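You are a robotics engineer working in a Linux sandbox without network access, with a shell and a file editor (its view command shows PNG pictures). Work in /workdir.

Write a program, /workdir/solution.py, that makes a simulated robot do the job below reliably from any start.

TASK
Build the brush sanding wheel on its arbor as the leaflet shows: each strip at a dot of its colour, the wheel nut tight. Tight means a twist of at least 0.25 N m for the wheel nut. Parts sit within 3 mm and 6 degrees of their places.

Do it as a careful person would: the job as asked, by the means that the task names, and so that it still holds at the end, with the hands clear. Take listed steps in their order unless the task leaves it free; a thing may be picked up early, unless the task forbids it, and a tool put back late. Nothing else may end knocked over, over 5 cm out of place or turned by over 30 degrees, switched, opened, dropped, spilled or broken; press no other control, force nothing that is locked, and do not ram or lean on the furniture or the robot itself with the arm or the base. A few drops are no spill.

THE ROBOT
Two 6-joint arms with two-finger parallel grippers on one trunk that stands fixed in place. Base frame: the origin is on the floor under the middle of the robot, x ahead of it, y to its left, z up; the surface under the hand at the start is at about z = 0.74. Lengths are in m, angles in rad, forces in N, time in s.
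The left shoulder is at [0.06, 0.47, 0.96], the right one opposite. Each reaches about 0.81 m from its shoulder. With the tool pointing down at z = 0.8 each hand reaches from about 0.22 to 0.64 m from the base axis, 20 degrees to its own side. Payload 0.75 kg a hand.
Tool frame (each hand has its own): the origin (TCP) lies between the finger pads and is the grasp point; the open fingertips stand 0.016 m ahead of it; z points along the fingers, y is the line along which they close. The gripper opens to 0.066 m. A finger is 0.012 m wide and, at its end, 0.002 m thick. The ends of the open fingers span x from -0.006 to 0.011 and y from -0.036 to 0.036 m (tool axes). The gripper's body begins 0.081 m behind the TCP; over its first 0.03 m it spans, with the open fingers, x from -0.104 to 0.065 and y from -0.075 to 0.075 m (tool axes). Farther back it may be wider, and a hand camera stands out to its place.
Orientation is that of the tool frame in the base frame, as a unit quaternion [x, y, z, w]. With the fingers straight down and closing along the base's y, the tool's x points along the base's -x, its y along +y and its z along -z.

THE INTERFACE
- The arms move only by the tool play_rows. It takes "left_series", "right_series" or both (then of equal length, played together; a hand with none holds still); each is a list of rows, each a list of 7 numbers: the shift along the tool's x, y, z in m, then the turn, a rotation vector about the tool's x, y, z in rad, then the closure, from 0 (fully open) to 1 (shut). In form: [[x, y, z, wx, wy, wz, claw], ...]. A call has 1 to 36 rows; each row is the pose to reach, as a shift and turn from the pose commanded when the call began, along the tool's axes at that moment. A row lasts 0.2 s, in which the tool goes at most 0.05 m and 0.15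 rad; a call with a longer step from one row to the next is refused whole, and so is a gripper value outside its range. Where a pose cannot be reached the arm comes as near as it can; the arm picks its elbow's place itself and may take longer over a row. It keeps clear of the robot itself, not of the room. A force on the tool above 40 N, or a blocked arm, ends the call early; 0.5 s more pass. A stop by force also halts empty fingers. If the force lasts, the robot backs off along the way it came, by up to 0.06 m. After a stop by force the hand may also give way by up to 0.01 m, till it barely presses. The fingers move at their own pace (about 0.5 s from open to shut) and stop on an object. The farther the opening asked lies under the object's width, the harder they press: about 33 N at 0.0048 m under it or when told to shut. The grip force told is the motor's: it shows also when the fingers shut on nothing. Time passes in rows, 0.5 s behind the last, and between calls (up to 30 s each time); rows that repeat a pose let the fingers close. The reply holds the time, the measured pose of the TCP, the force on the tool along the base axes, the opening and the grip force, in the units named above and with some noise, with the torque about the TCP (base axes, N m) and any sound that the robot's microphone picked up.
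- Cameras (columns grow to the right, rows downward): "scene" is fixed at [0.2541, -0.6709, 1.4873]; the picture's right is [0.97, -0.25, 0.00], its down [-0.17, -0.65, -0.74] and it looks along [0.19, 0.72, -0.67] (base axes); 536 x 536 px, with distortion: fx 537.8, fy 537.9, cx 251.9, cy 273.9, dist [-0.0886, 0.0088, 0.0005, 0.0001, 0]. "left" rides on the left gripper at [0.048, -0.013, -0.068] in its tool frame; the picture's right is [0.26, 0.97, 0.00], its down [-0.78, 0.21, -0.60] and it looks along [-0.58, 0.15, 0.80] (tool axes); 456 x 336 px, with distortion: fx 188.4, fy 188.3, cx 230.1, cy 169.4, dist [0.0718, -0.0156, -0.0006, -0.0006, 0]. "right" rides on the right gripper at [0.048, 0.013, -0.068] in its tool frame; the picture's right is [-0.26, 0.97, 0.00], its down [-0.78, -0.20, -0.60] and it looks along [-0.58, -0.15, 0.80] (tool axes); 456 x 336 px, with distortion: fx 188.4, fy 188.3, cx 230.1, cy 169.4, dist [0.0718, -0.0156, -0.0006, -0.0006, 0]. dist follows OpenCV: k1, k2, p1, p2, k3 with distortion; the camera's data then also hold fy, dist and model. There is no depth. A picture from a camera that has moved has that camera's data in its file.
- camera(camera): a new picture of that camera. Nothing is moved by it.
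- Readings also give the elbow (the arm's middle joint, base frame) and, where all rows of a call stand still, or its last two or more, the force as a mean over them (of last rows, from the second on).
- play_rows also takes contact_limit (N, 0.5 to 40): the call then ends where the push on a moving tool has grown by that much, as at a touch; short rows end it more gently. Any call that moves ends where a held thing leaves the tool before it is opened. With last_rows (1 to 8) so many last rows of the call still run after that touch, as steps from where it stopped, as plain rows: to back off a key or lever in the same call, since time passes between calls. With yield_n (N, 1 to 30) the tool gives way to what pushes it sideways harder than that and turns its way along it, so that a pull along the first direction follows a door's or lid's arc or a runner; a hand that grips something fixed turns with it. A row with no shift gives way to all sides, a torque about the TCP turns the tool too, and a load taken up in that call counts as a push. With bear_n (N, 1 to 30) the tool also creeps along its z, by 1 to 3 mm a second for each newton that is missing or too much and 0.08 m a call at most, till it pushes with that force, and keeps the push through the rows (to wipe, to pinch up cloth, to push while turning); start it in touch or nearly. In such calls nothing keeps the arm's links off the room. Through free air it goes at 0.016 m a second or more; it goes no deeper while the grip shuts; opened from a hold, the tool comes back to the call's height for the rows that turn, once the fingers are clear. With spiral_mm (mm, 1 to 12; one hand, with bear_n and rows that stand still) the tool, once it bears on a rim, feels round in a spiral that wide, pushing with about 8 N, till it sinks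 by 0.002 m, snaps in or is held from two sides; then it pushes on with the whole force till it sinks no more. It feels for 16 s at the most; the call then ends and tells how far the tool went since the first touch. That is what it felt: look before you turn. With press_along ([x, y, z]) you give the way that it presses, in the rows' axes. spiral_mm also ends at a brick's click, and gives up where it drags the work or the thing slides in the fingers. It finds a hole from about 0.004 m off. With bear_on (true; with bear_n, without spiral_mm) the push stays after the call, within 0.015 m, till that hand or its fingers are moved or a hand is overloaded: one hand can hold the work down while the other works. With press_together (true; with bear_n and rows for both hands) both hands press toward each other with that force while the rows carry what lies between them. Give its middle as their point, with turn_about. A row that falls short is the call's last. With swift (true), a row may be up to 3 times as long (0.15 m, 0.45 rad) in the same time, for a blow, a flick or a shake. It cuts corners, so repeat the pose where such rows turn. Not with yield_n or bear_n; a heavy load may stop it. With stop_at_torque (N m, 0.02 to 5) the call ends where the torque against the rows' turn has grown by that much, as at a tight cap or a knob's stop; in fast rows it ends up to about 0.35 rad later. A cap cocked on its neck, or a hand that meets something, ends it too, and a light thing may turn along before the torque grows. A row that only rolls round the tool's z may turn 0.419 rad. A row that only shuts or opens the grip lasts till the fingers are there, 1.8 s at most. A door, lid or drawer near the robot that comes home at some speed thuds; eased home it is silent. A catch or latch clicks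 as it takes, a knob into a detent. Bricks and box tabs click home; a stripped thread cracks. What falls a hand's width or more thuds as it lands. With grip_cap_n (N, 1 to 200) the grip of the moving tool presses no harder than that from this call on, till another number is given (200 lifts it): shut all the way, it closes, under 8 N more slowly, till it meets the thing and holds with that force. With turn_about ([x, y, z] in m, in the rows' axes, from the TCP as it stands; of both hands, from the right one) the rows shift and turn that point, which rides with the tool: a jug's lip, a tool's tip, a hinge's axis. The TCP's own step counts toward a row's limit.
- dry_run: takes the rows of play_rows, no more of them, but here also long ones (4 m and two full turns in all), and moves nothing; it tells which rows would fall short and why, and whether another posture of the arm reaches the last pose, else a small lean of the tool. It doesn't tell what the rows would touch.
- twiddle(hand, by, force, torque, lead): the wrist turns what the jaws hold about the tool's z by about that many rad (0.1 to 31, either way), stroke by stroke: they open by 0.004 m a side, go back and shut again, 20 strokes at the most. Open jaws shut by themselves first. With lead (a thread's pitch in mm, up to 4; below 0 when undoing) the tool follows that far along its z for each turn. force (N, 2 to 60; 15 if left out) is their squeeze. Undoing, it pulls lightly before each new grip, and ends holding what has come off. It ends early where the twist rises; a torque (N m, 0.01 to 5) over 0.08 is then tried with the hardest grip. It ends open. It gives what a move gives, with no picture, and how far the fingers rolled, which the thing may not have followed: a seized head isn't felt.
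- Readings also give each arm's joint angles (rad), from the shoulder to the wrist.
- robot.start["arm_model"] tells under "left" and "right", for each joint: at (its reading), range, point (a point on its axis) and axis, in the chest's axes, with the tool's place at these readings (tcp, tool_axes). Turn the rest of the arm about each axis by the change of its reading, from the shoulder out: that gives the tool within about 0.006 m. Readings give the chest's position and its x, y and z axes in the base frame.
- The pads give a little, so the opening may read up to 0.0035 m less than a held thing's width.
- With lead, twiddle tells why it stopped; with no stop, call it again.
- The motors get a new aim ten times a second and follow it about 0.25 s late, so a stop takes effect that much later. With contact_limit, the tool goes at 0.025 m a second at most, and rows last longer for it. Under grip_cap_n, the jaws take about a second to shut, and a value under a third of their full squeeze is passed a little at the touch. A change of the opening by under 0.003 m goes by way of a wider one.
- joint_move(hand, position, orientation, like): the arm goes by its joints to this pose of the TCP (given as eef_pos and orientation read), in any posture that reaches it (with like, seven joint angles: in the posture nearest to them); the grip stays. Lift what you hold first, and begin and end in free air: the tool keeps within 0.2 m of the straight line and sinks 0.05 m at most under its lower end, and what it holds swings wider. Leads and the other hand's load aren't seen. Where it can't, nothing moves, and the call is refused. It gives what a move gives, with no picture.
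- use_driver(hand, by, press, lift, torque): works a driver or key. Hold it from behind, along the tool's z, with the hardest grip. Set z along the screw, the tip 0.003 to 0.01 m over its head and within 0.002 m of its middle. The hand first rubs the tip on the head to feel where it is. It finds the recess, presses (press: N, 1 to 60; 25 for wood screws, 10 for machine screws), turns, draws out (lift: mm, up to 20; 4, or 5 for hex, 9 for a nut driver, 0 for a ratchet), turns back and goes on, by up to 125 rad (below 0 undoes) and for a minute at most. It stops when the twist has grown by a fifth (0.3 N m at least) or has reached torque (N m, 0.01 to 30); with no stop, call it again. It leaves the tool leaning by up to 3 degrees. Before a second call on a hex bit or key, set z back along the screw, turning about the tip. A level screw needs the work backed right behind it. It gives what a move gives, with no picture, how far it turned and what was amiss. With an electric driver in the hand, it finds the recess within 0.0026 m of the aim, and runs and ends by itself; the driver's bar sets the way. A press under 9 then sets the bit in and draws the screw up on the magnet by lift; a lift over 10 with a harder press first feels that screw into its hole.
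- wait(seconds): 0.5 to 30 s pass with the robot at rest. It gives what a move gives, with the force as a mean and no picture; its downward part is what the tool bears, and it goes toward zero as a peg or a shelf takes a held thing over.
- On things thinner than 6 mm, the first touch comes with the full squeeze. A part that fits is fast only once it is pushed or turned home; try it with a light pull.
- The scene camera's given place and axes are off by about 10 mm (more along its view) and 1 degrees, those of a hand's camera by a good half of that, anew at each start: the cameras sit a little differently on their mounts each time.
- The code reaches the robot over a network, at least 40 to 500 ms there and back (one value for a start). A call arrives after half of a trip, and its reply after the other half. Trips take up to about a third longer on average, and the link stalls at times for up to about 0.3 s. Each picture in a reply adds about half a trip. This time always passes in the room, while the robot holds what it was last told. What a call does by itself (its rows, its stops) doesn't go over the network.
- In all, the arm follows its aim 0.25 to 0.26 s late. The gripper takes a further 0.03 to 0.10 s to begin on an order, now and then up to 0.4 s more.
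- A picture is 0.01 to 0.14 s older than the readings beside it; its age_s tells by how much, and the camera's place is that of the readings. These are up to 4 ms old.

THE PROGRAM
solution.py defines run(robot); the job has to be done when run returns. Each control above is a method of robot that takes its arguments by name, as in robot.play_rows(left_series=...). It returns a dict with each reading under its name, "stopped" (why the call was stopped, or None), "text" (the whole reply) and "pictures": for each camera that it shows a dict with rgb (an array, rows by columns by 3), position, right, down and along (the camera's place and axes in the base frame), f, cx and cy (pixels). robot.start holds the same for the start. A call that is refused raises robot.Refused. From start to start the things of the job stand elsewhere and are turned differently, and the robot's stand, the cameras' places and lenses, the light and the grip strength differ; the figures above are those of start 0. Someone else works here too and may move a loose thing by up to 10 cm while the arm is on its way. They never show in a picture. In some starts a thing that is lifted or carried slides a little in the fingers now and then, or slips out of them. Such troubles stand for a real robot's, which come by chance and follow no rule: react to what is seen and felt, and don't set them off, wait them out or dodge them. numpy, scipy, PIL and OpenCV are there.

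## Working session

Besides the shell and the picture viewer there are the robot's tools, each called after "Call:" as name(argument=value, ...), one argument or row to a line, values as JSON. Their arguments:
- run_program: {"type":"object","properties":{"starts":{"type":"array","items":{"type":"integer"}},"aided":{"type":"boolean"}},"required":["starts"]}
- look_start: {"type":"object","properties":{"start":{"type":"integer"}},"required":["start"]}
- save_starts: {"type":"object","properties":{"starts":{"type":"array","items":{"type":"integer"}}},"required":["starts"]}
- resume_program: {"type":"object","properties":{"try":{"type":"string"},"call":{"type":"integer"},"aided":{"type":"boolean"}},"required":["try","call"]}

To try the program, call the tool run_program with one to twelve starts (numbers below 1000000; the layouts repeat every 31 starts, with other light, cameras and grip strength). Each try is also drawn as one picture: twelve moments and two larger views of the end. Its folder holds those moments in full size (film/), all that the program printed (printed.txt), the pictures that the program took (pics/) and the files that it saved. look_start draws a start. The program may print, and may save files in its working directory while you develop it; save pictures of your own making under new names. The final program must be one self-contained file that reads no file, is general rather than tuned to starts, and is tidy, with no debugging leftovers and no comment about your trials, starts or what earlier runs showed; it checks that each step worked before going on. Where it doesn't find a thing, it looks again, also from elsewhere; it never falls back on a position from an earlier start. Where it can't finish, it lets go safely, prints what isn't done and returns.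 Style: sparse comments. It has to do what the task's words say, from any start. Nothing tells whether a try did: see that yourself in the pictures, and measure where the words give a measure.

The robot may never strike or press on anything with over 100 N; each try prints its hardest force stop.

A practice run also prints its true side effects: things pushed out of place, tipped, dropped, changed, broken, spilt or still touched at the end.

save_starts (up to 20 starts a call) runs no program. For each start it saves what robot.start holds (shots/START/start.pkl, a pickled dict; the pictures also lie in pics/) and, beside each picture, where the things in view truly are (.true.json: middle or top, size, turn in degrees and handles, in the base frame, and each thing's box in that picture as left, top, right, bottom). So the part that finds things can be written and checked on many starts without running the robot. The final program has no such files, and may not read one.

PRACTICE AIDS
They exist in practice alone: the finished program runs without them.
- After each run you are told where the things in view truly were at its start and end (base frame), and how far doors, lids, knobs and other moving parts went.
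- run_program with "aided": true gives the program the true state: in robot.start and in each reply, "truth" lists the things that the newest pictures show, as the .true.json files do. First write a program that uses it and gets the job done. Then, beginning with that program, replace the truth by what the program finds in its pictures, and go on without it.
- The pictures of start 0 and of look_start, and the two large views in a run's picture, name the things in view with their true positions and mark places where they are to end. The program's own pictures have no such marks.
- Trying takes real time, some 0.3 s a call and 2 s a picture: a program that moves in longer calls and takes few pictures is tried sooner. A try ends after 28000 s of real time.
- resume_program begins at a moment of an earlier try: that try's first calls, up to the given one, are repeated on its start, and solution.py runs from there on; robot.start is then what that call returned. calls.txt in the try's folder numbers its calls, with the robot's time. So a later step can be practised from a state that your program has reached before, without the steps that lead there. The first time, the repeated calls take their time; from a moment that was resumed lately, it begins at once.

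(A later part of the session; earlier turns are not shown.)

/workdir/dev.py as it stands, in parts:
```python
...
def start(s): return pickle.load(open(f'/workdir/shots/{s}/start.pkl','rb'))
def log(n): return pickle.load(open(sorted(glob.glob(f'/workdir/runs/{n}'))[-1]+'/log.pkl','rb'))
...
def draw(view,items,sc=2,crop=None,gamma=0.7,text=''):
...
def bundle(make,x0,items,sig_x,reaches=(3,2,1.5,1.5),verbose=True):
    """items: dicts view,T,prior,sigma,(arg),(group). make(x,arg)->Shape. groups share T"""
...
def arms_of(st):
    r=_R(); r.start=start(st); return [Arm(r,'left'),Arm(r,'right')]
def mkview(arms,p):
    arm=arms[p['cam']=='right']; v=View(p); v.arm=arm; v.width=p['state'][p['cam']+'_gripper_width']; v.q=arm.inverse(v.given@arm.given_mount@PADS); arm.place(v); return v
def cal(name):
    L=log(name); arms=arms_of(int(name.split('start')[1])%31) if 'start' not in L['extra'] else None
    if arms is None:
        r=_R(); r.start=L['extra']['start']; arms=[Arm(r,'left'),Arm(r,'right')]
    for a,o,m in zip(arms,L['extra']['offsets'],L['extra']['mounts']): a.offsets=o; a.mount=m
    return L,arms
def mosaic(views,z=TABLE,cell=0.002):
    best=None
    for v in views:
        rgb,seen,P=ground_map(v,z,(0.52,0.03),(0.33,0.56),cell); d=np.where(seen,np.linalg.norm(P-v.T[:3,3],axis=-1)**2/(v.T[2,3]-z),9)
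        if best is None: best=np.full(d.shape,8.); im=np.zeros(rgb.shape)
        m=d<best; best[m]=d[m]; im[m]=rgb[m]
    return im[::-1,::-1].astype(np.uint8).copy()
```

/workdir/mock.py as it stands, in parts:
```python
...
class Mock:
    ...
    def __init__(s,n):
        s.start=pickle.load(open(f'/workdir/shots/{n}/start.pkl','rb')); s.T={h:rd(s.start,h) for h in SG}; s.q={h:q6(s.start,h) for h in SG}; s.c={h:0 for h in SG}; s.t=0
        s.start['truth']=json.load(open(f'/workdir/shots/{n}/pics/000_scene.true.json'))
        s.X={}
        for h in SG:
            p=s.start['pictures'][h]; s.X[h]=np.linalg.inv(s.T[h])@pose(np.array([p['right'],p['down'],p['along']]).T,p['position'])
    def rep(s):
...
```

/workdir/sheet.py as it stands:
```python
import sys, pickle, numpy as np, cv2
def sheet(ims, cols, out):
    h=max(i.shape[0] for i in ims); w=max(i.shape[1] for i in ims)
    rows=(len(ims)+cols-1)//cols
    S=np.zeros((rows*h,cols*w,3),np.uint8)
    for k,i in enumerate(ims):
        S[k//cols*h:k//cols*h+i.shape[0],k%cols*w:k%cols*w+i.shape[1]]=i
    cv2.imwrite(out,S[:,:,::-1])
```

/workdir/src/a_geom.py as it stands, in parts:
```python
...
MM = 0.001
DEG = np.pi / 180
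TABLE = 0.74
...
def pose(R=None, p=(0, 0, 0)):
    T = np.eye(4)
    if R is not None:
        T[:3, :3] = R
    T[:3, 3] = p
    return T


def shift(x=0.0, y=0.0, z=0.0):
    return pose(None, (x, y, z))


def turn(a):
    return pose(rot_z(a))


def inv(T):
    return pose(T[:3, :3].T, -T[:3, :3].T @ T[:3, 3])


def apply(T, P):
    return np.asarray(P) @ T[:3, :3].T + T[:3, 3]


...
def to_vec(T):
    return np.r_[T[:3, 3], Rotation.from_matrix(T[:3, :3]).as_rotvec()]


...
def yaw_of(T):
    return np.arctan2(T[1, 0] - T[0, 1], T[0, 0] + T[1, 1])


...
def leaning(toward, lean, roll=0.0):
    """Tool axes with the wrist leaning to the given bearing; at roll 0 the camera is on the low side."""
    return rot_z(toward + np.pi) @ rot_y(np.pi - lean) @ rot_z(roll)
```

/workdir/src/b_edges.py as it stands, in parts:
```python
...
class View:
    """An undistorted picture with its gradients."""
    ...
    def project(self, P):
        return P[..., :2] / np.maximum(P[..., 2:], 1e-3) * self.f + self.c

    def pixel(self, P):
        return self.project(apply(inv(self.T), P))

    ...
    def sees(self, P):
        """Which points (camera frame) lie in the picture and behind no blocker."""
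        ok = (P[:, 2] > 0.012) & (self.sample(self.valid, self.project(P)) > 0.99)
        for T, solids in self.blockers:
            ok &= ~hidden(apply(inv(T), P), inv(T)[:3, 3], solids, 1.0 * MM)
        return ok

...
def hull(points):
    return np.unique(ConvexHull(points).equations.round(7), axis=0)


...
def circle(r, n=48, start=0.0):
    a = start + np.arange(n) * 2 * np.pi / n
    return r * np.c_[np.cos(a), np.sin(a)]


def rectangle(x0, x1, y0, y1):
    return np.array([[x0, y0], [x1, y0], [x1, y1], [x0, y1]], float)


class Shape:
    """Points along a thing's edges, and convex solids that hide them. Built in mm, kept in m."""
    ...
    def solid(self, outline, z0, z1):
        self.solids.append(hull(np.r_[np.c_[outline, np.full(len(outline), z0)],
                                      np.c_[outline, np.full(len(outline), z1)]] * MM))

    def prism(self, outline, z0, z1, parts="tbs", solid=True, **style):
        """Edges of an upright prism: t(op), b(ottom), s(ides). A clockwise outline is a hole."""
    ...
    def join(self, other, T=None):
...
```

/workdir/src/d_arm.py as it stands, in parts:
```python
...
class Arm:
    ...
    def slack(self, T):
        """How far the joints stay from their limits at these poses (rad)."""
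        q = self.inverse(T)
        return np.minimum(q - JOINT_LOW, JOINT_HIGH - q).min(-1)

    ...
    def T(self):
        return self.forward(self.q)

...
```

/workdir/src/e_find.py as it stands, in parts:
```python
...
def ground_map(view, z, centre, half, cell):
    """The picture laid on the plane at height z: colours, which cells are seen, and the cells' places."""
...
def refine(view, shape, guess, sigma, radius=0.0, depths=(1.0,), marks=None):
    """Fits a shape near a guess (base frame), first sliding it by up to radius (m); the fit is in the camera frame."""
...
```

View /workdir/v/a.png

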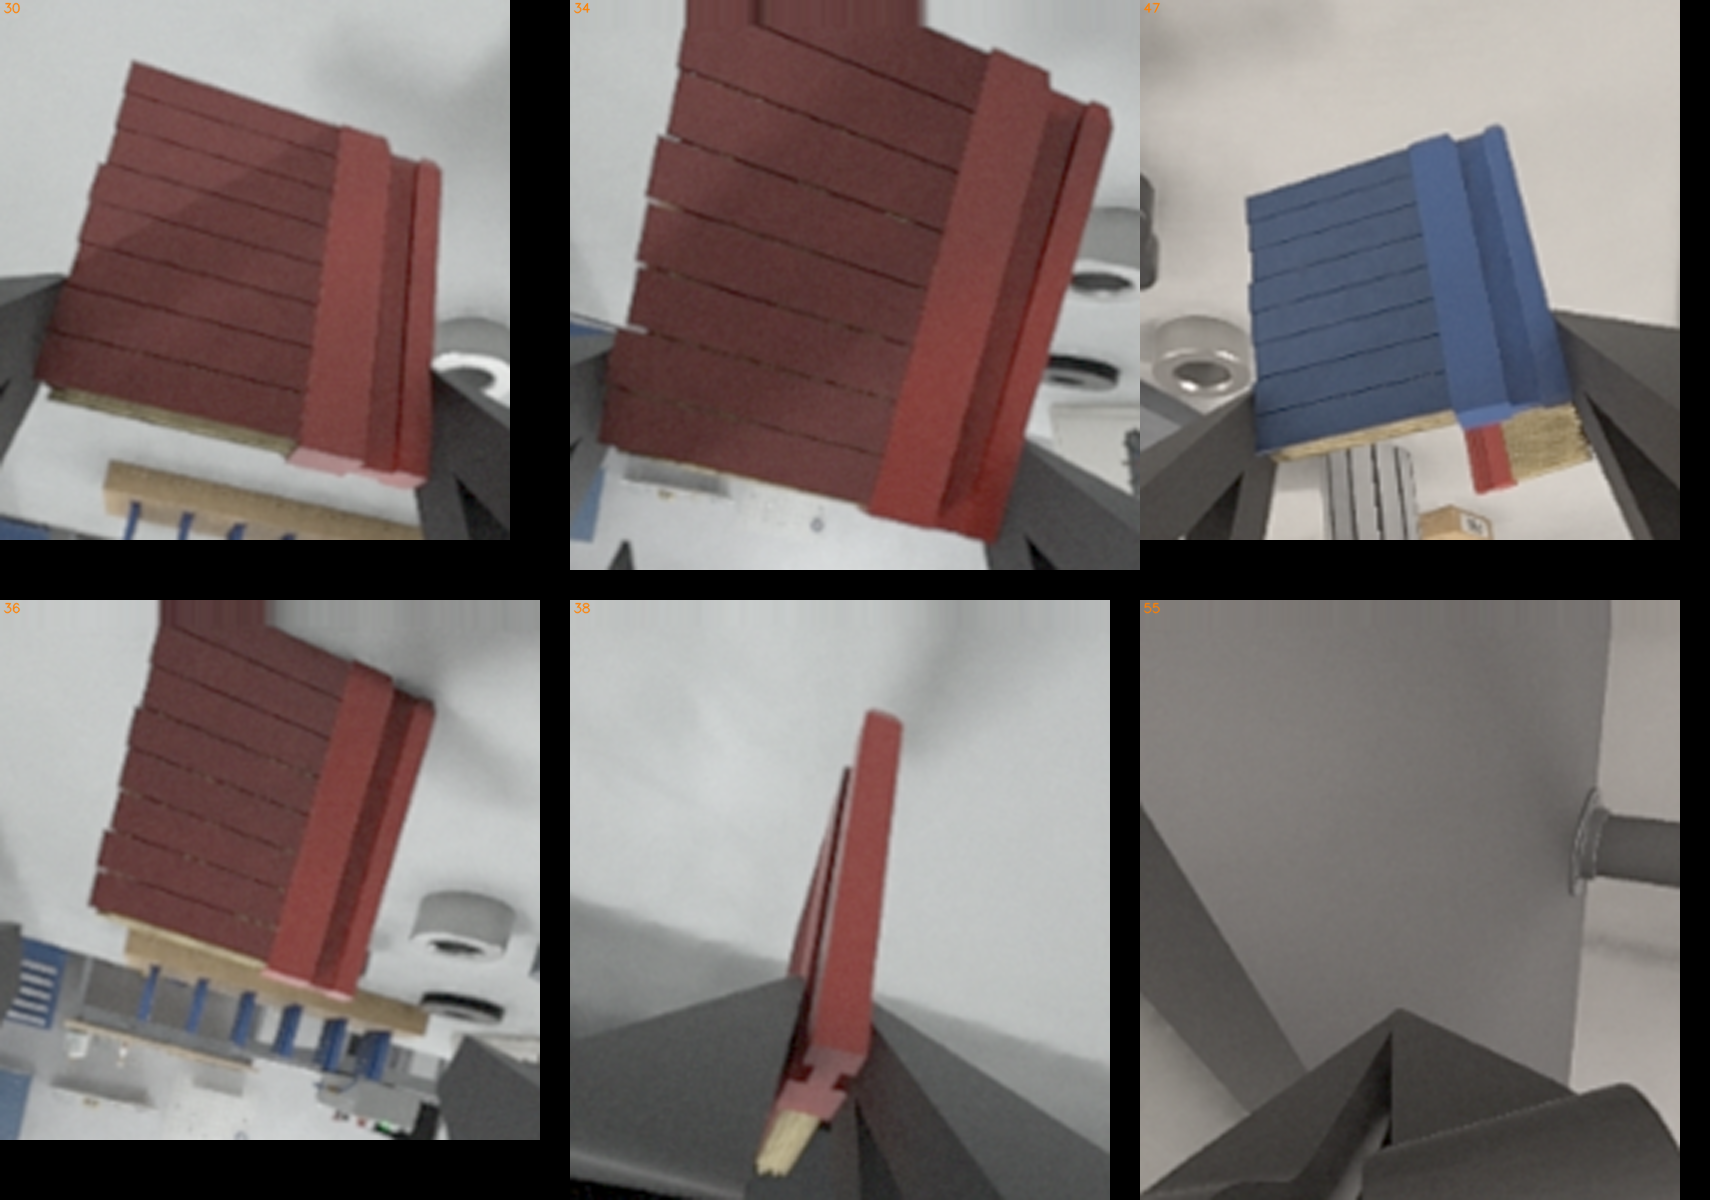

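```bash
cd /workdir && tail -n +6 runs/011_start14/out.txt | cut -c1-150; python3 -c "
from dev import *
L=log('010_start14')
for n,kw,rep,tag in L['log']:
    if any('reach' in k for k in rep): print(n,{k:v for k,v in rep.items() if 'reach' in k or k in('stopped',)}, rep['text'][:300]); break
print(L['log'][40][2]['text'])
print(list(L['log'][40][2]))
"; tail -3 runs/010_start14/calls.txt | cut -c1-200
```

```text
left [ 0.8   0.46  1.46  0.4   0.47 -0.53] [  0.     4.64   6.46   8.29 -10.25  -9.31]
step mean [ 0.1 -0.2 -2.7 -6.2  0.6  6.7  0.6 -0.1  1.  -0.4  0.1 -1.1] 
      sd [1.82 2.48 4.56 9.25 4.31 8.39 1.06 0.36 1.13 0.2  0.03 0.21]
slow mean [-1.2 -1.6  4.3  4.8 -5.1 -4.   0.3  0.6 -0.1 -0.4 -0.1 -1. ] 
      sd [1.17 1.49 4.88 4.38 6.29 6.16 0.44 0.73 0.56 0.43 0.52 0.23]
dither mean [ 0.3  2.8 -0.8 -5.8  3.   6.5 -0.2  0.3 -1.9  0.  -0.1  0.4] 
      sd [0.5  2.82 4.69 5.95 5.02 4.03 0.88 1.03 1.56 0.24 0.23 0.39]
vert mean [ 0.5 -2.5  3.7 -1.  -5.1  1.3 -0.1  0.2  0.5 -0.3  0.  -1. ] 
      sd [1.06 1.37 2.59 2.58 2.64 3.01 0.48 0.44 0.46 0.22 0.05 0.08]
left [ 0.49  0.82  0.96  1.09  1.04 -1.52] [  0.     3.88   6.31   5.27  -4.75 -10.45]
step mean [-1.2 -1.9 10.4 -4.1 -3.4 -6.2 -0.2  1.8 -3.3 -0.2 -0.1 -1.1] 
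      sd [ 2.41  3.88 11.33  3.1   3.52  6.14  0.91  1.5   1.5   0.19  0.14  0.44]
slow mean [-0.4 -1.6  6.  -6.7 -4.3 -3.   0.2  1.2 -2.2 -0.3 -0.  -1.1] 
      sd [1.01 2.37 4.63 2.9  2.21 1.76 0.58 0.44 0.35 0.2  0.16 0.31]
dither mean [-0.5  2.5  0.1 -7.3 -0.8  1.4  0.4  0.9 -2.7  0.1 -0.1  0.4] 
      sd [2.28 2.25 5.12 1.36 3.13 1.86 1.8  0.74 1.7  0.24 0.08 0.26]
vert mean [ 0.1  0.9 -0.  -7.9 -1.3  0.8  0.3  0.7 -1.7 -0.2 -0.1 -1.3] 
      sd [1.39 2.71 4.73 3.58 2.77 3.41 0.67 0.56 0.77 0.14 0.14 0.52]
right [ 0.86  0.58  1.31 -0.63  0.46  0.79] [  0.     4.51   6.12 -12.41  -8.64  13.87]
step mean [ 0.1 -0.1  2.9 -0.2 -2.7  1.3 -0.4  0.  -0.9 -0.2  0.1 -1.1] 
      sd [ 0.97  2.87  7.5  11.3   6.11 12.35  0.54  1.11  1.63  0.53  0.4   0.42]
slow mean [ 0.7 -0.7  2.6 -5.2 -1.2  6.  -0.3 -0.1 -0.3 -0.5 -0.1 -1.2] 
      sd [1.43 2.43 4.58 6.34 3.69 6.29 0.41 0.85 0.53 0.13 0.16 0.14]
dither mean [ 0.8  3.5  1.7 -0.1 -0.9  3.5 -0.6  0.2 -2.9  0.   0.   0.5] 
      sd [1.42 1.27 3.86 5.02 4.91 4.84 0.57 0.82 1.21 0.05 0.16 0.35]
vert mean [ 2.3 -1.8  4.7 -3.5 -3.   4.9 -1.5  0.6 -0.4 -0.1 -0.2 -1.1] 
      sd [1.21 2.93 6.43 8.35 4.81 9.23 0.85 0.53 0.18 0.11 0.06 0.34]
play_rows {'stopped': None, 'right hand out of reach, approached as far as the arm can': "row 18 (row 18: the arm would meet the robot's body; short by 0.006 m and 0.105 rad)"} t: 316.2
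left_eef_pos: [0.2959, 0.5155, 1.002]
left_orientation: [0.009, 1.0, -0.013, -0.011]
left_wrist_force: [0.2, 0.5, 0.0]
left_torque: [0.02, 0.0, 0.0]
left_gripper_width: 0.0205
left_finger_force: 0.0
left_joint angles: [-0.208, -0.356, 0.0, 2.128, 0.021, 1.396, -0.229]
left_elbow: [0.013, 0.
taken
['stopped', 'text', 'taken']
208 385.8 s camera
209 386.9 s play_rows
210 391.3 s play_rows
```

```bash
cd /workdir && cat > t.py <<'E'
from dev import *
arms=arms_of(0)
def gB(side,th): return pose(leaning(side*np.pi/2,th),(0.025,0,0.051))@shift(z=-0.007)
def gA(out,th): return pose(leaning(0 if out else np.pi,th),(0.012,0,0.052))@shift(z=-0.007)
ths=np.arange(0.1,1.4,0.05)
for P in ((0.525,0.032),(0.55,0.124),(0.545,0.077),(0.58,0.048),(0.526,-0.002),(0.556,0.027)):
    row=[];rowA=[]
    for slot in range(0,360,30):
        S=shift(*P,0.838)@turn(slot*DEG)@shift(0.0221)
        def best(gs):
            o=[(th,a.side[0]+n) for a in arms for n,g in gs for th in ths if min(a.slack(shift(z=dz)@S@g(th)) for dz in (-0.045,0.02))>0.06]
            return '%s%3d'%(min(o)[1],min(o)[0]/DEG) if o else '  -  '
        row.append(best([('+',lambda t:gB(1,t)),('-',lambda t:gB(-1,t))])); rowA.append(best([('o',lambda t:gA(1,t)),('i',lambda t:gA(0,t))]))
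    print(P,' '.join(row)); print(' '*14,' '.join(rowA))
E
python3 t.py
```

```text
(0.525, 0.032) l+ 48 l+ 25 l+ 17 l+ 14 l+ 20 l- 22 l- 14 l- 17 l- 22 r- 31 r- 28 r- 37
               li 37 ri 42 ri 42 lo 20 lo 11 lo 11 lo 17 ro 25 ro 22 li 37 li 28 li 28
(0.55, 0.124) l+ 37 l+ 17 l+  8 l+  5 l+  5 l+  5 l+  5 l-  5 l- 11 l- 20   -     -  
               li 20 li 28   -   lo  5 lo  5 lo  5 lo  5 lo 11 ro 48 li 22 li 20 li 20
(0.545, 0.077) l+ 45 l+ 22 l+ 14 l+  8 l+  5 l-  5 l-  8 l- 11 l- 20 l- 31 r- 42 r- 54
               li 28   -     -   lo 17 lo  8 lo  5 lo 11 ro 40 ro 37 li 34 li 25 li 25
(0.58, 0.048)   -   l+ 37 l+ 25 l+ 25 l+ 45 r+ 45 l- 28 l- 25 l- 31   -   r- 45   -  
               li 45   -     -   lo 37 lo 20 lo 20 lo 28 ro 40 ro 40   -   li 40 li 37
(0.526, -0.002)   -   l+ 31 l+ 22 l+ 22 r+ 31 r+ 22 l- 22 l- 22 l- 31 r- 22 r- 22 r- 31
               ri 45 ri 37 ri 37 lo 28 lo 17 lo 17 lo 28 ro 17 ro 17 ro 28 li 37 li 37
(0.556, 0.027)   -   l+ 34 l+ 25 l+ 22 r+ 42 r+ 34 l- 25 l- 22 l- 31 r- 40 r- 34 r- 42
               li 45 ri 51 ri 51 lo 31 lo 20 lo 17 lo 28 ro 28 ro 28 ro 48 li 37 li 37
```

```bash
cd /workdir && cat > t.py <<'E'
from dev import *
L,arms=cal('010_start14'); P=L['pics']; V=[mkview(arms,p) for p in P[:24]]
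tr={}
for p in P[:24]:
    for t in p['truth']: tr[(t['name'],tuple(t['centre']))]=t
ims=[]
def crop(v,c,h,sc):
    u=v.pixel(np.array(c)).astype(int); x0,y0=max(0,u[0]-h),max(0,u[1]-h); return draw(v,[],sc,(x0,y0,x0+2*h,y0+2*h),0.6)
for name,h,sc in (('coarse',100,2),('fine',100,2),('nut',33,6)):
    c=np.mean([t['centre'] for t in tr.values() if name in t['name']],0); print(name,c,[t for t in tr.values() if name in t['name']][0])
    vs=sorted([v for v in V if v.sees(apply(inv(v.T),c[None]))[0]],key=lambda v:np.linalg.norm(v.T[:3,3]-c))
    ims+=[crop(v,c,h,sc) for v in vs[:4]]; ims+=[ims[-1]*0]*(-len(ims)%4)
sheet(ims,4,'v/a.png')
E
python3 t.py
```

```text
coarse [0.527 0.331 0.778] {'name': 'coarse brush strip', 'centre': [0.429, 0.312, 0.778], 'size': [0.054, 0.007, 0.06], 'yaw': -79.0, 'tilt': 1, 'foot_top_z': [0.747, 0.808]}
fine [ 0.444 -0.286  0.778] {'name': 'fine brush strip', 'centre': [0.345, -0.299, 0.778], 'size': [0.054, 0.007, 0.06], 'yaw': -82.0, 'tilt': 1, 'foot_top_z': [0.747, 0.808]}
numpy/_core/fromnumeric.py:3860: RuntimeWarning: Mean of empty slice.
  return _methods._mean(a, axis=axis, dtype=dtype,
numpy/_core/_methods.py:144: RuntimeWarning: invalid value encountered in scalar divide
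  ret = ret.dtype.type(ret / rcount)
Traceback (most recent call last):
  File "/workdir/t.py", line 10, in <module>
    c=np.mean([t['centre'] for t in tr.values() if name in t['name']],0); print(name,c,[t for t in tr.values() if name in t['name']][0])
                                                                                       ~~~~~~~~~~~~~~~~~~~~~~~~~~~~~~~~~~~~~~~~~~~~~^^^
IndexError: list index out of range
```

View /workdir/v/a.png

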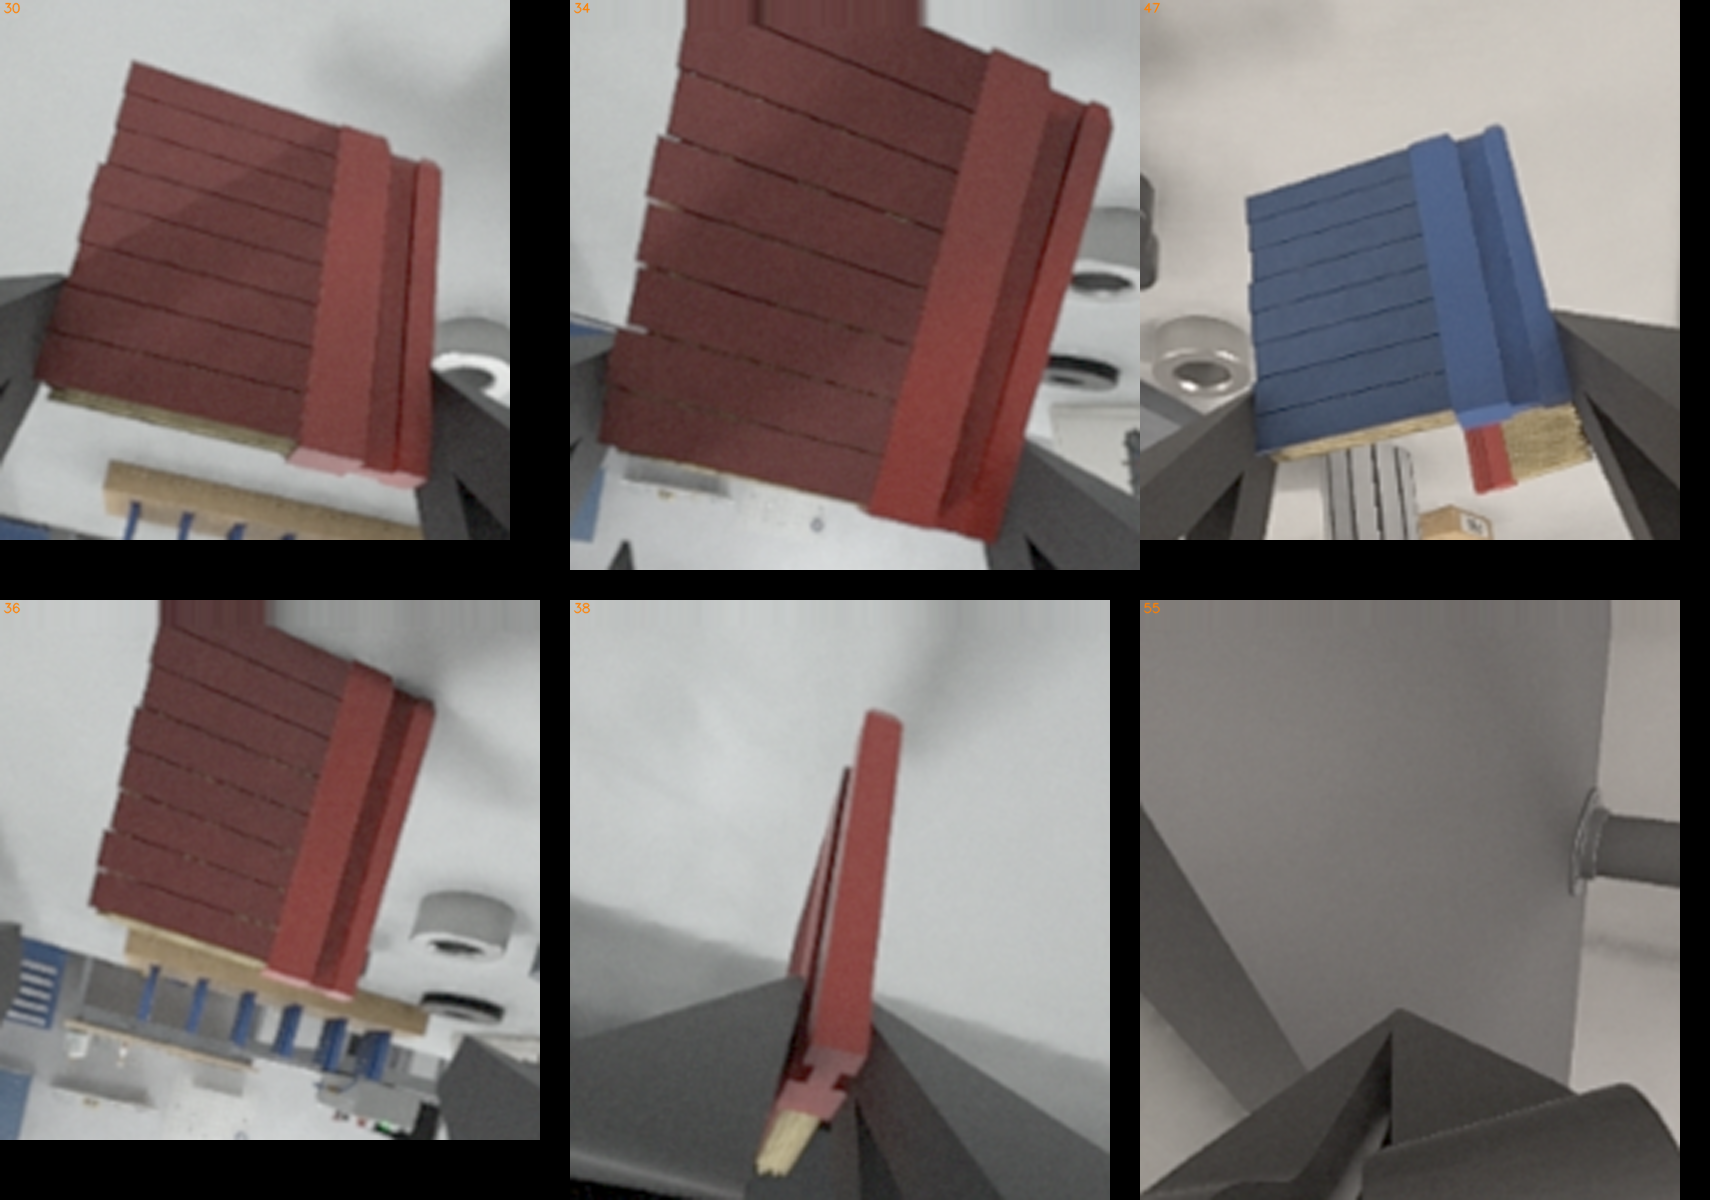

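```bash
cd /workdir && rm v/a.png; python3 -c "
from dev import *
L=log('010_start14'); print({t['name'] for p in L['pics'] for t in p['truth']})
import glob
print({t['name'] for f in glob.glob('shots/*/pics/*.true.json') for t in json.load(open(f))['things']})
print([t for f in glob.glob('shots/14/pics/*.true.json') for t in json.load(open(f))['things'] if 'nut' in t['name']])
print([t for f in glob.glob('shots/*/pics/*.true.json') for t in json.load(open(f))['things'] if 'nut' in t['name']][:3])
"
```

```text
{'fine brush strip', 'spacer collar', 'flange', 'coarse brush strip', 'slotted hub'}
{'fine brush strip', 'spacer collar', 'wheel nut', 'flange', 'coarse brush strip', 'slotted hub'}
[]
[{'name': 'wheel nut', 'centre': [0.349, -0.17, 0.752], 'size': [0.044, 0.046, 0.024], 'yaw': 155.0, 'tilt': 0, 'foot_top_z': [0.74, 0.764], 'box': [209, 374, 220, 391]}, {'name': 'wheel nut', 'centre': [0.349, -0.17, 0.752], 'size': [0.044, 0.046, 0.024], 'yaw': 155.0, 'tilt': 0, 'foot_top_z': [0.74, 0.764]}, {'name': 'wheel nut', 'centre': [0.349, -0.17, 0.752], 'size': [0.044, 0.046, 0.024], 'yaw': 155.0, 'tilt': 0, 'foot_top_z': [0.74, 0.764], 'box': [-11, -7, 25, 22]}]
```

```bash
cd /workdir && cat > t.py <<'E'
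from dev import *
ims=[]
def crop(v,c,h,sc):
    u=v.pixel(np.array(c)).astype(int); x0,y0=max(0,u[0]-h),max(0,u[1]-h); return draw(v,[],sc,(x0,y0,x0+2*h,y0+2*h),0.5)
for run in ('010_start14','010_start0','010_start12'):
    L,arms=cal(run); P=L['pics']; V=[mkview(arms,p) for p in P[:24]]
    im=mosaic(V[:7]+V[7:14],TABLE+0.022).astype(np.float32)[::-1,::-1]
    g=cv2.GaussianBlur(im.mean(2),(0,0),0.7); br=im[...,0]-im[...,2]
    k=np.zeros((21,21),np.float32); cv2.circle(k,(10,10),8,1,-1); cv2.circle(k,(10,10),4,0,-1); k/=k.sum()
    sc=cv2.GaussianBlur(br,(0,0),1.5)-cv2.filter2D(br,-1,k)-0.3*cv2.filter2D(g,-1,k)-100*(cv2.erode(g,np.ones((15,15)))<1)
    i=np.unravel_index(sc.argmax(),sc.shape); c=np.array([0.19+0.002*i[0],-0.53+0.002*i[1],0.755]); print(run,c)
    vs=sorted([v for v in V if v.sees(apply(inv(v.T),c[None]))[0]],key=lambda v:np.linalg.norm(v.T[:3,3]-c))
    ims+=[crop(v,c,36,4) for v in vs[:5]]; ims+=[ims[-1]*0]*(-len(ims)%5)
    if run.endswith('14'):
      for c in ([0.527,0.331,0.778],[ 0.444,-0.286,0.778]):
        c=np.array(c); vs=sorted([v for v in V if v.sees(apply(inv(v.T),c[None]))[0]],key=lambda v:np.linalg.norm(v.T[:3,3]-c))
        ims+=[crop(v,c,96,1.5) for v in vs[:5]]; ims+=[ims[-1]*0]*(-len(ims)%5)
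sheet(ims,5,'v/a.png')
E
python3 t.py
```

```text
010_start14 [0.602 0.352 0.755]
010_start0 [0.484 0.344 0.755]
010_start12 [0.594 0.336 0.755]
```

```bash
cd /workdir && sed -i 's/sc=cv2.GaussianBlur(br,(0,0),1.5)-cv2.filter2D(br,-1,k)-0.3\*cv2.filter2D(g,-1,k)/k2=np.zeros((41,41),np.float32); cv2.circle(k2,(20,20),13,1,2); k2\/=k2.sum(); sc=cv2.GaussianBlur(br,(0,0),1.5)-2*cv2.filter2D(np.abs(br),-1,k)-cv2.filter2D(g,-1,k)+0.5*cv2.filter2D(g,-1,k2)/' t.py && python3 t.py
```

```text
010_start14 [ 0.412 -0.096  0.755]
010_start0 [0.388 0.11  0.755]
010_start12 [ 0.386 -0.18   0.755]
```

View /workdir/v/a.png

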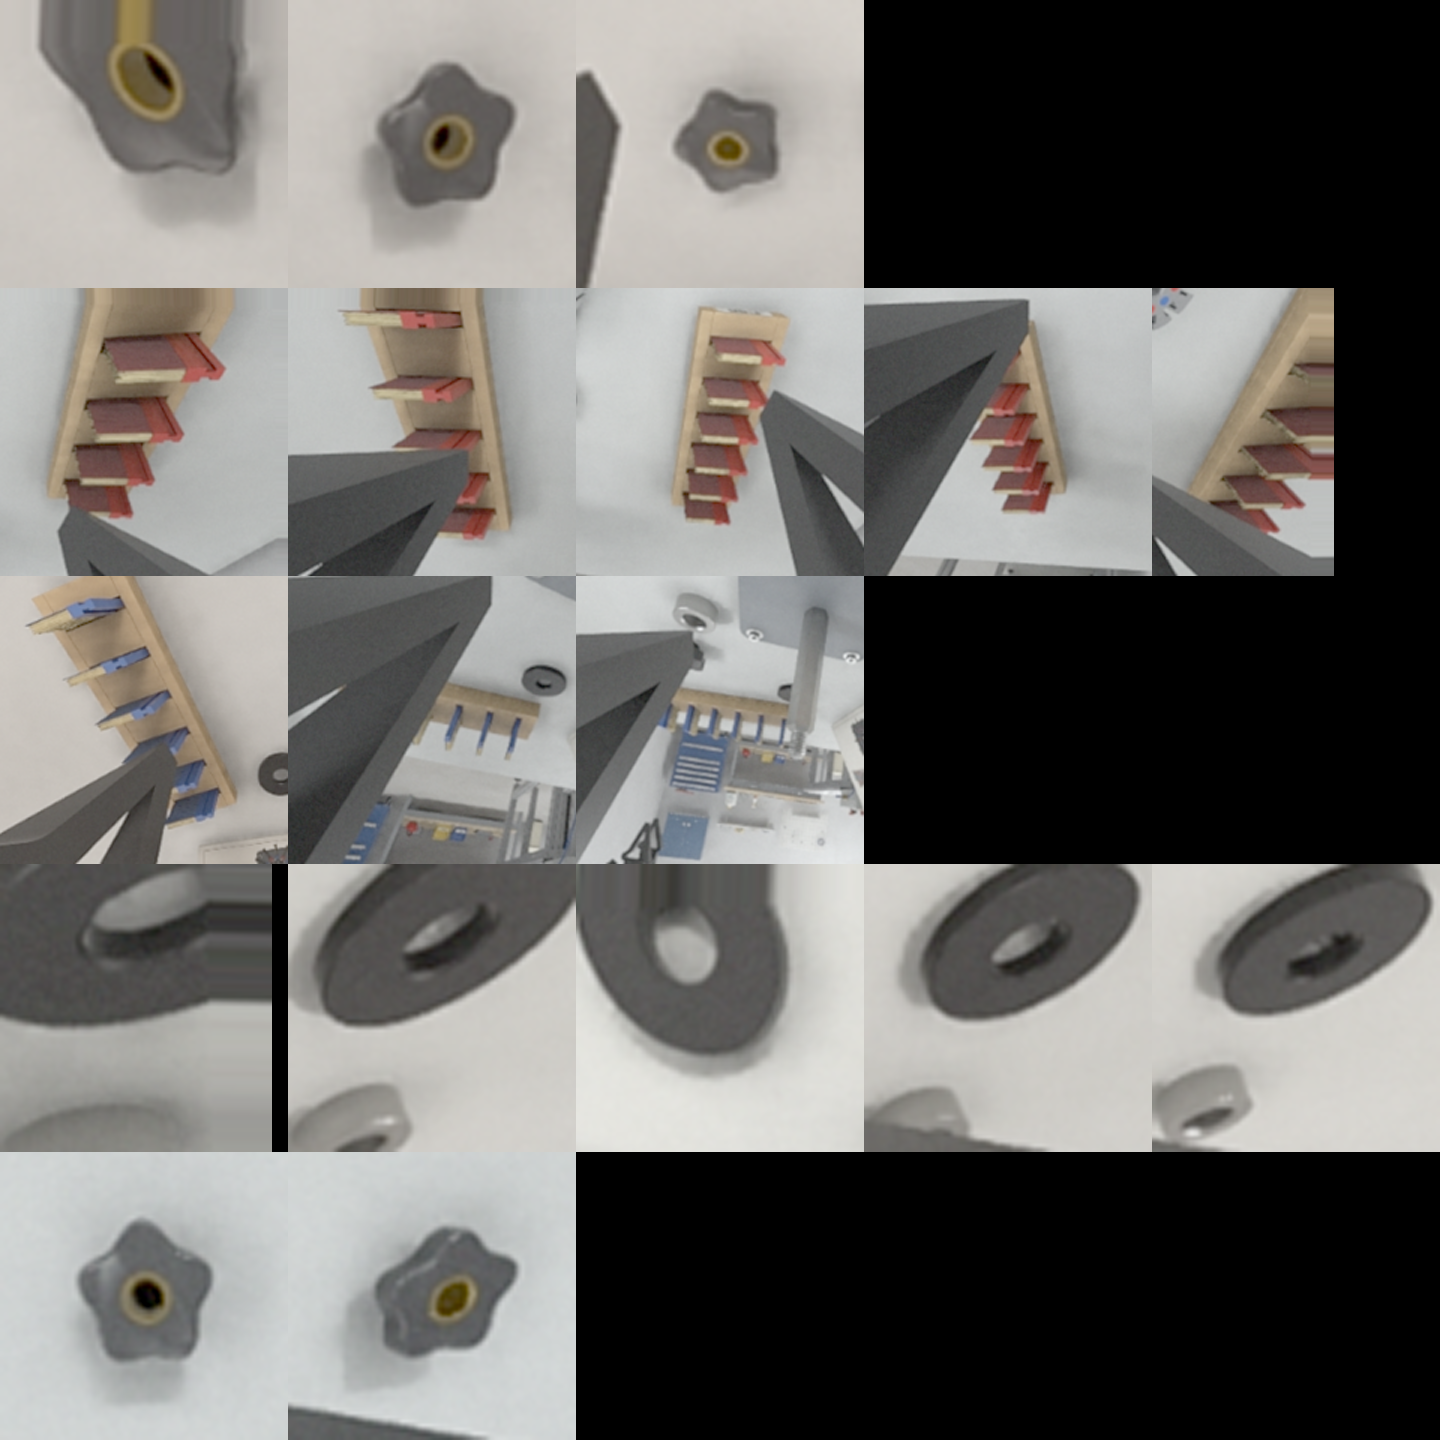

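```bash
cd /workdir && cat > meas10.py <<'E'
from dev import *
runs={}
for run in ('010_start14','010_start0','010_start12'):
    L,arms=cal(run); P=L['pics']; runs[run]=(L,[mkview(arms,p) for p in P[:26]+[p for p in P[26:] if p['tag']=='rack']],P[0]['truth'],P)
def rack(x,arg=None):
    l,w,h,oy,ox=x
    return Shape(5).prism(rectangle(ox-l,ox+l,oy-w,oy+w),0,h)
items=[]
x0=[130,39,28,0,0]
for run,(L,V,tr,P) in runs.items():
    tr={(t['name'],tuple(t['centre'])):t for p in P[:24] for t in p['truth']}.values()
    for name in ('coarse','fine'):
        ts=[t for t in tr if name in t['name']]
        if len(ts)!=6: print('n',len(ts)); continue
        c=np.mean([t['centre'] for t in ts],0); d=np.array(max(t['centre'] for t in ts))-min(t['centre'] for t in ts)
        R=shift(*c[:2],TABLE)@turn(np.arctan2(d[1],d[0]))
        for v in V:
            if np.linalg.norm(v.T[:3,3]-c)>0.36: continue
            v.blockers=v.blockers[:1]+[(inv(v.T)@R,[hull(np.array([(0.04*k-0.1+a,b,z) for a in(-.004,.004) for b in(-.027,.027) for z in (0.03,0.068)])) for k in range(6)])]
            f=refine(v,rack(x0),R,[.002]*3+[.01]*3,0.004)
            if f.count>60 and f.score>0.3: items.append(dict(view=View.__new__(View),T=f.T,prior=inv(v.T)@R,sigma=[.0015]*3+[.008]*3)); items[-1]['view'].__dict__.update(v.__dict__)
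            v.blockers=v.blockers[:1]
print(len(items)); x=bundle(rack,x0,items,[5,3,5,3,3],(6,5,4,3,2,2,1.5))
ims=[draw(it['view'],[(rack(x),it['T'])],1) for it in items[::max(1,len(items)//4)][:4]]
def nut(x,arg=None):
    a,b,z0,z1,rb,ri,zb,boss=x
    t=np.arange(40)*2*np.pi/40
    s=Shape(4).prism(circle(1,40)*(a+b*np.cos(5*t))[:,None],z0,z1,solid=False,dark=1); s.solid(circle(18,10),z0,z1)
    s.prism(circle(rb,16),z1,zb,'t',solid=False); s.prism(circle(ri,12)[::-1],z1,zb,'t',solid=False)
    return s.prism(circle(boss,20),0,z0,'bs',dark=1)
items=[]; x0=[21.4,2.6,11,23,7.5,5,24,12]
for run,c in (('010_start14',[0.412,-0.096]),('010_start12',[0.386,-0.18])):
    L,V,tr,P=runs[run]; V=[mkview(cal(run)[1],p) for p in P]
    for v in V:
        if np.linalg.norm(v.T[:3,3]-[*c,0.75])>0.33: continue
        f=max((refine(v,nut(x0),shift(*c,TABLE)@turn(a*DEG),[.005,.005,.001,.01,.01,.3],0.008) for a in range(0,72,18)),key=lambda f:f.score)
        if f.count>40 and f.score>0.5: items.append(dict(view=v,T=f.T,prior=f.T,sigma=[.002,.002,.001,.01,.01,.3]))
print(len(items)); x=bundle(nut,x0,items,[1,1,3,2,1,1,.3,3],(3,3,2,2,1.5))
for it in items[:8]:
    u=it['view'].project(it['T'][:3,3]).astype(int); x0_,y0=max(0,u[0]-33),max(0,u[1]-28); ims.append(draw(it['view'],[(nut(x),it['T'])],5,(x0_,y0,x0_+66,y0+66),0.5))
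sheet(ims,4,'v/a.png')
E
python3 meas10.py
```

```text
n 7
26
6 rms 0.956 [128.02  39.88  23.24   0.32   1.36]
5 rms 0.754 [127.64  40.06  22.51   0.38   1.75]
4 rms 0.633 [127.48  40.16  22.16   0.43   2.02]
3 rms 0.499 [127.24  40.12  22.29   0.41   2.11]
2 rms 0.367 [127.09  40.1   22.44   0.4    2.1 ]
2 rms 0.351 [127.    40.08  22.49   0.4    2.08]
1.5 rms 0.303 [126.99  40.05  22.61   0.38   2.05]
sd [0.29 0.08 0.21 0.3  0.36]
21
3 rms 0.714 [21.22  2.62 11.04 22.8   7.47  5.58 23.87 12.66]
3 rms 0.659 [21.18  2.66 11.03 22.79  7.48  5.98 23.8  12.83]
2 rms 0.548 [21.16  2.69 11.06 22.81  7.53  6.1  23.78 12.82]
2 rms 0.533 [21.14  2.71 11.08 22.84  7.62  6.17 23.75 12.8 ]
1.5 rms 0.46 [21.11  2.72 11.14 22.9   7.75  6.2  23.75 12.73]
sd [0.05 0.04 0.16 0.13 0.05 0.05 0.13 0.15]
```

View /workdir/v/a.png

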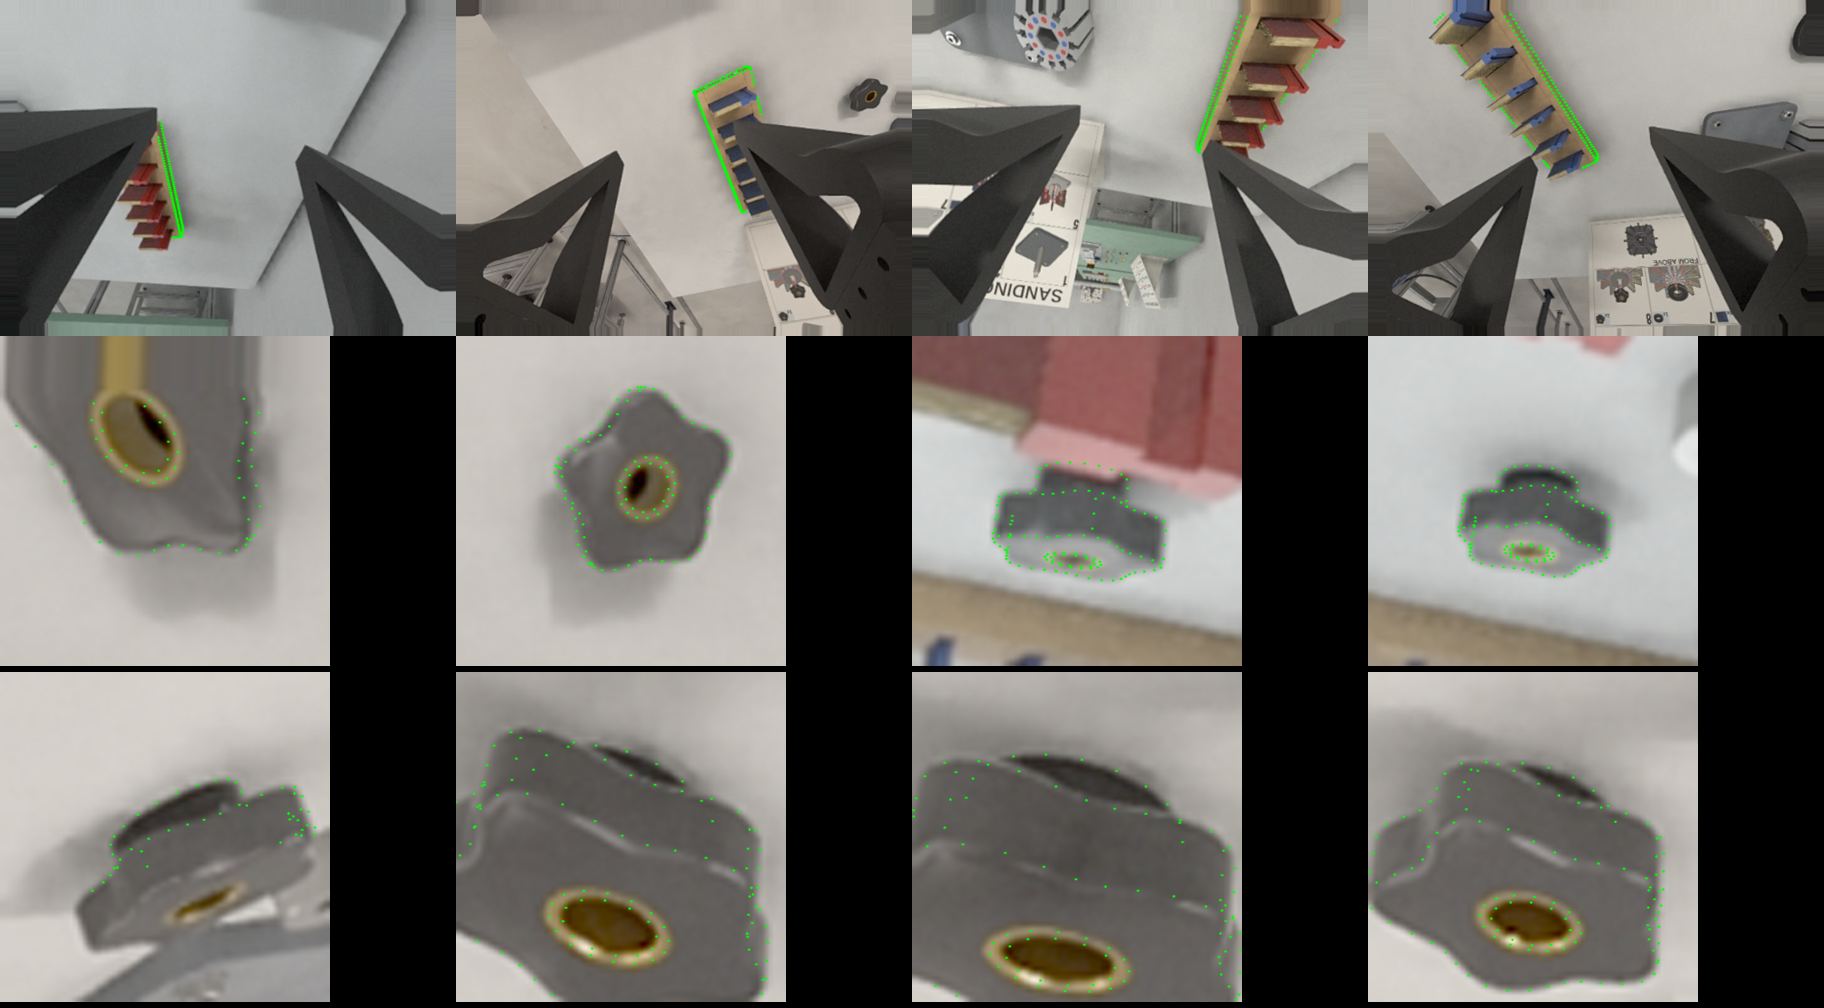

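```bash
cd /workdir && cat > meas11.py <<'E'
from dev import *
def strip(x,arg=None):
    bx,by,nx,ny,hx,hy,L,c1,c2,z0,z1,t,th,L2,s0,s1=x
    s=Shape(2)
    half=[(bx,-by),(bx,-ny),(nx,-ny),(nx,-hy),(hx,-hy),(hx,hy),(nx,hy),(nx,ny),(bx,ny),(bx,by),(-bx,by),(-bx,-by)]
    s.prism(np.array(half),th,60,'ts',solid=False)
    s.prism(rectangle(nx,hx,-hy,hy),0,60,'b'); s.prism(rectangle(-bx+t,bx-t,-by+t,by-t),0,4,'b',solid=False)
    s.solids.append(hull(np.r_[np.c_[rectangle(-bx+t,bx-t,-by+t,by-t),[0]*4],np.c_[rectangle(-bx,bx,-by,by),[th]*4],np.c_[rectangle(-bx,bx,-by,by),[60]*4]]*MM)); s.solid(rectangle(bx,nx,-ny,ny),0,60)
    s.spacing=3; s.prism(np.array([[hx,-c1],[L,-c1],[L2,c2],[hx,c2]]),z0,z1,weight=0.6)
    return s
x0=[2.1,2.85,7.5,1.35,16.5,3.55,52.3,2.6,2.6,1,59.4,0.5,3,51,0,0]
if __name__=='__main__':
  items=[]
  for run in ('010_start14','010_start0','010_start12'):
    L,arms=cal(run); P=L['pics']
    for i,g,T in L['extra']['strip']:
        if P[i]['tag'] not in('up','carried','stands','let') and not (P[i]['tag']=='pre' and P[i-1]['tag']=='stands'): continue
        v=mkview(arms,P[i]); f=refine(v,strip(x0),v.T@T,[.01]*3+[.05]*3,0.002,(0.97,1,1.03))
        if f.score>0.55 and f.count>100: items.append(dict(view=v,T=f.T,prior=f.T,sigma=[.005]*3+[.05]*3,name=(run[9:],i,P[i]['tag'],round(f.score,2))))
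  print(len(items))
  x=bundle(strip,x0,items,[.5,.5,2,.5,2,.3,1,1,1,1,1,.5,1,2,1,1],(3,2,2,1.5,1.5,1.5,1.5))
  for it in items:
    if it['name'][2]=='stands': W=it['view'].T@it['T']; print(it['name'],(W[2,3]-TABLE)*1000,to_vec(turn(-yaw_of(W))@W)[3:5]*1000)
  ims=[]
  for it in items[1::len(items)//6][:6]:
    u=it['view'].project(apply(it['T'],[0.02,0,0.03])).astype(int); a,b=max(0,u[0]-75),max(0,u[1]-80); ims.append(draw(it['view'],[(strip(x),it['T'])],3,(a,b,a+150,b+160),0.5,str(it['name'])))
  sheet(ims,3,'v/a.png')
E
python3 meas11.py
```

```text
63
3 rms 0.463 [ 2.16  2.86  7.67  1.78 16.89  3.59 52.7   3.04  2.78  0.59 59.1   0.63  3.   51.15  0.    0.  ]
2 rms 0.359 [ 2.18  2.85  7.71  1.96 17.    3.59 52.82  3.14  2.84  0.46 59.02  0.76  3.   50.19  0.    0.  ]
2 rms 0.344 [ 2.18  2.86  7.71  2.13 17.02  3.59 52.81  3.14  2.87  0.43 58.99  0.82  3.   50.73  0.    0.  ]
1.5 rms 0.311 [ 2.19  2.86  7.71  2.26 17.02  3.58 52.78  3.17  2.87  0.46 58.99  0.86  3.   50.51  0.    0.  ]
1.5 rms 0.305 [ 2.2   2.85  7.7   2.32 17.02  3.58 52.78  3.18  2.86  0.47 58.98  0.88  3.   50.75  0.    0.  ]
1.5 rms 0.302 [ 2.2   2.85  7.7   2.35 17.02  3.58 52.8   3.19  2.87  0.47 58.98  0.89  3.   50.58  0.    0.  ]
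1.5 rms 0.302 [ 2.2   2.85  7.69  2.38 17.02  3.58 52.81  3.19  2.87  0.47 58.98  0.89  3.   50.73  0.    0.  ]
sd [0.01 0.02 0.02 0.03 0.03 0.03 0.06 0.06 0.07 0.07 0.04 0.08 1.   0.31 1.   1.  ]
('14', 32, 'stands', np.float64(0.83)) -1.0402934938364972 [-1.376 27.433]
('14', 36, 'stands', np.float64(0.84)) -0.9765209048404611 [-2.015 22.629]
('14', 40, 'stands', np.float64(0.75)) 3.9951784268444923 [ 10.14  -20.726]
('14', 49, 'stands', np.float64(0.9)) -0.7690188061404424 [-2.103 22.417]
('14', 53, 'stands', np.float64(0.9)) -0.617709595671645 [-11.437  20.641]
('0', 32, 'stands', np.float64(0.85)) -0.7868163439141984 [-1.449 25.545]
('0', 36, 'stands', np.float64(0.82)) -1.7793731805764157 [-12.391  21.165]
('0', 40, 'stands', np.float64(0.8)) -1.009129940424458 [-3.241 23.97 ]
('0', 49, 'stands', np.float64(0.9)) -0.8038035294440915 [-7.728 21.428]
('0', 53, 'stands', np.float64(0.91)) -0.8957112283771718 [-15.826  25.898]
('12', 32, 'stands', np.float64(0.79)) -0.7452410588763003 [-3.174 28.193]
('12', 36, 'stands', np.float64(0.82)) -2.2863036661553426 [-21.069  23.569]
('12', 40, 'stands', np.float64(0.84)) 0.55761288869971 [ 1.42  17.199]
('12', 49, 'stands', np.float64(0.92)) -1.1328453730095056 [-8.277 18.76 ]
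('12', 53, 'stands', np.float64(0.74)) 8.49270056539364 [-29.747  19.394]
('12', 57, 'stands', np.float64(0.87)) 0.5143393067775781 [-4.721 13.886]
```

```bash
cd /workdir && cat > t.py <<'E'
from dev import *
ims=[]
for n in (0,4,13,15,20,23,7,9,18,27):
    v=View(start(n)['pictures']['scene']); rgb,seen,P=ground_map(v,TABLE,(0.55,0.03),(0.38,0.5),0.0028)
    im=(rgb*seen[...,None])[::-1,::-1].astype(np.uint8).copy()
    for x in (0.4,0.6,0.8):
        for y in (-0.2,0,0.2): cv2.circle(im,(int((0.53-y)/0.0028),int((0.93-x)/0.0028)),2,(0,255,0),-1)
    cv2.putText(im,str(n),(3,14),0,0.5,(255,255,0),1); ims.append(im)
sheet(ims,5,'v/a.png')
E
python3 t.py
```

```text
(no output)
```

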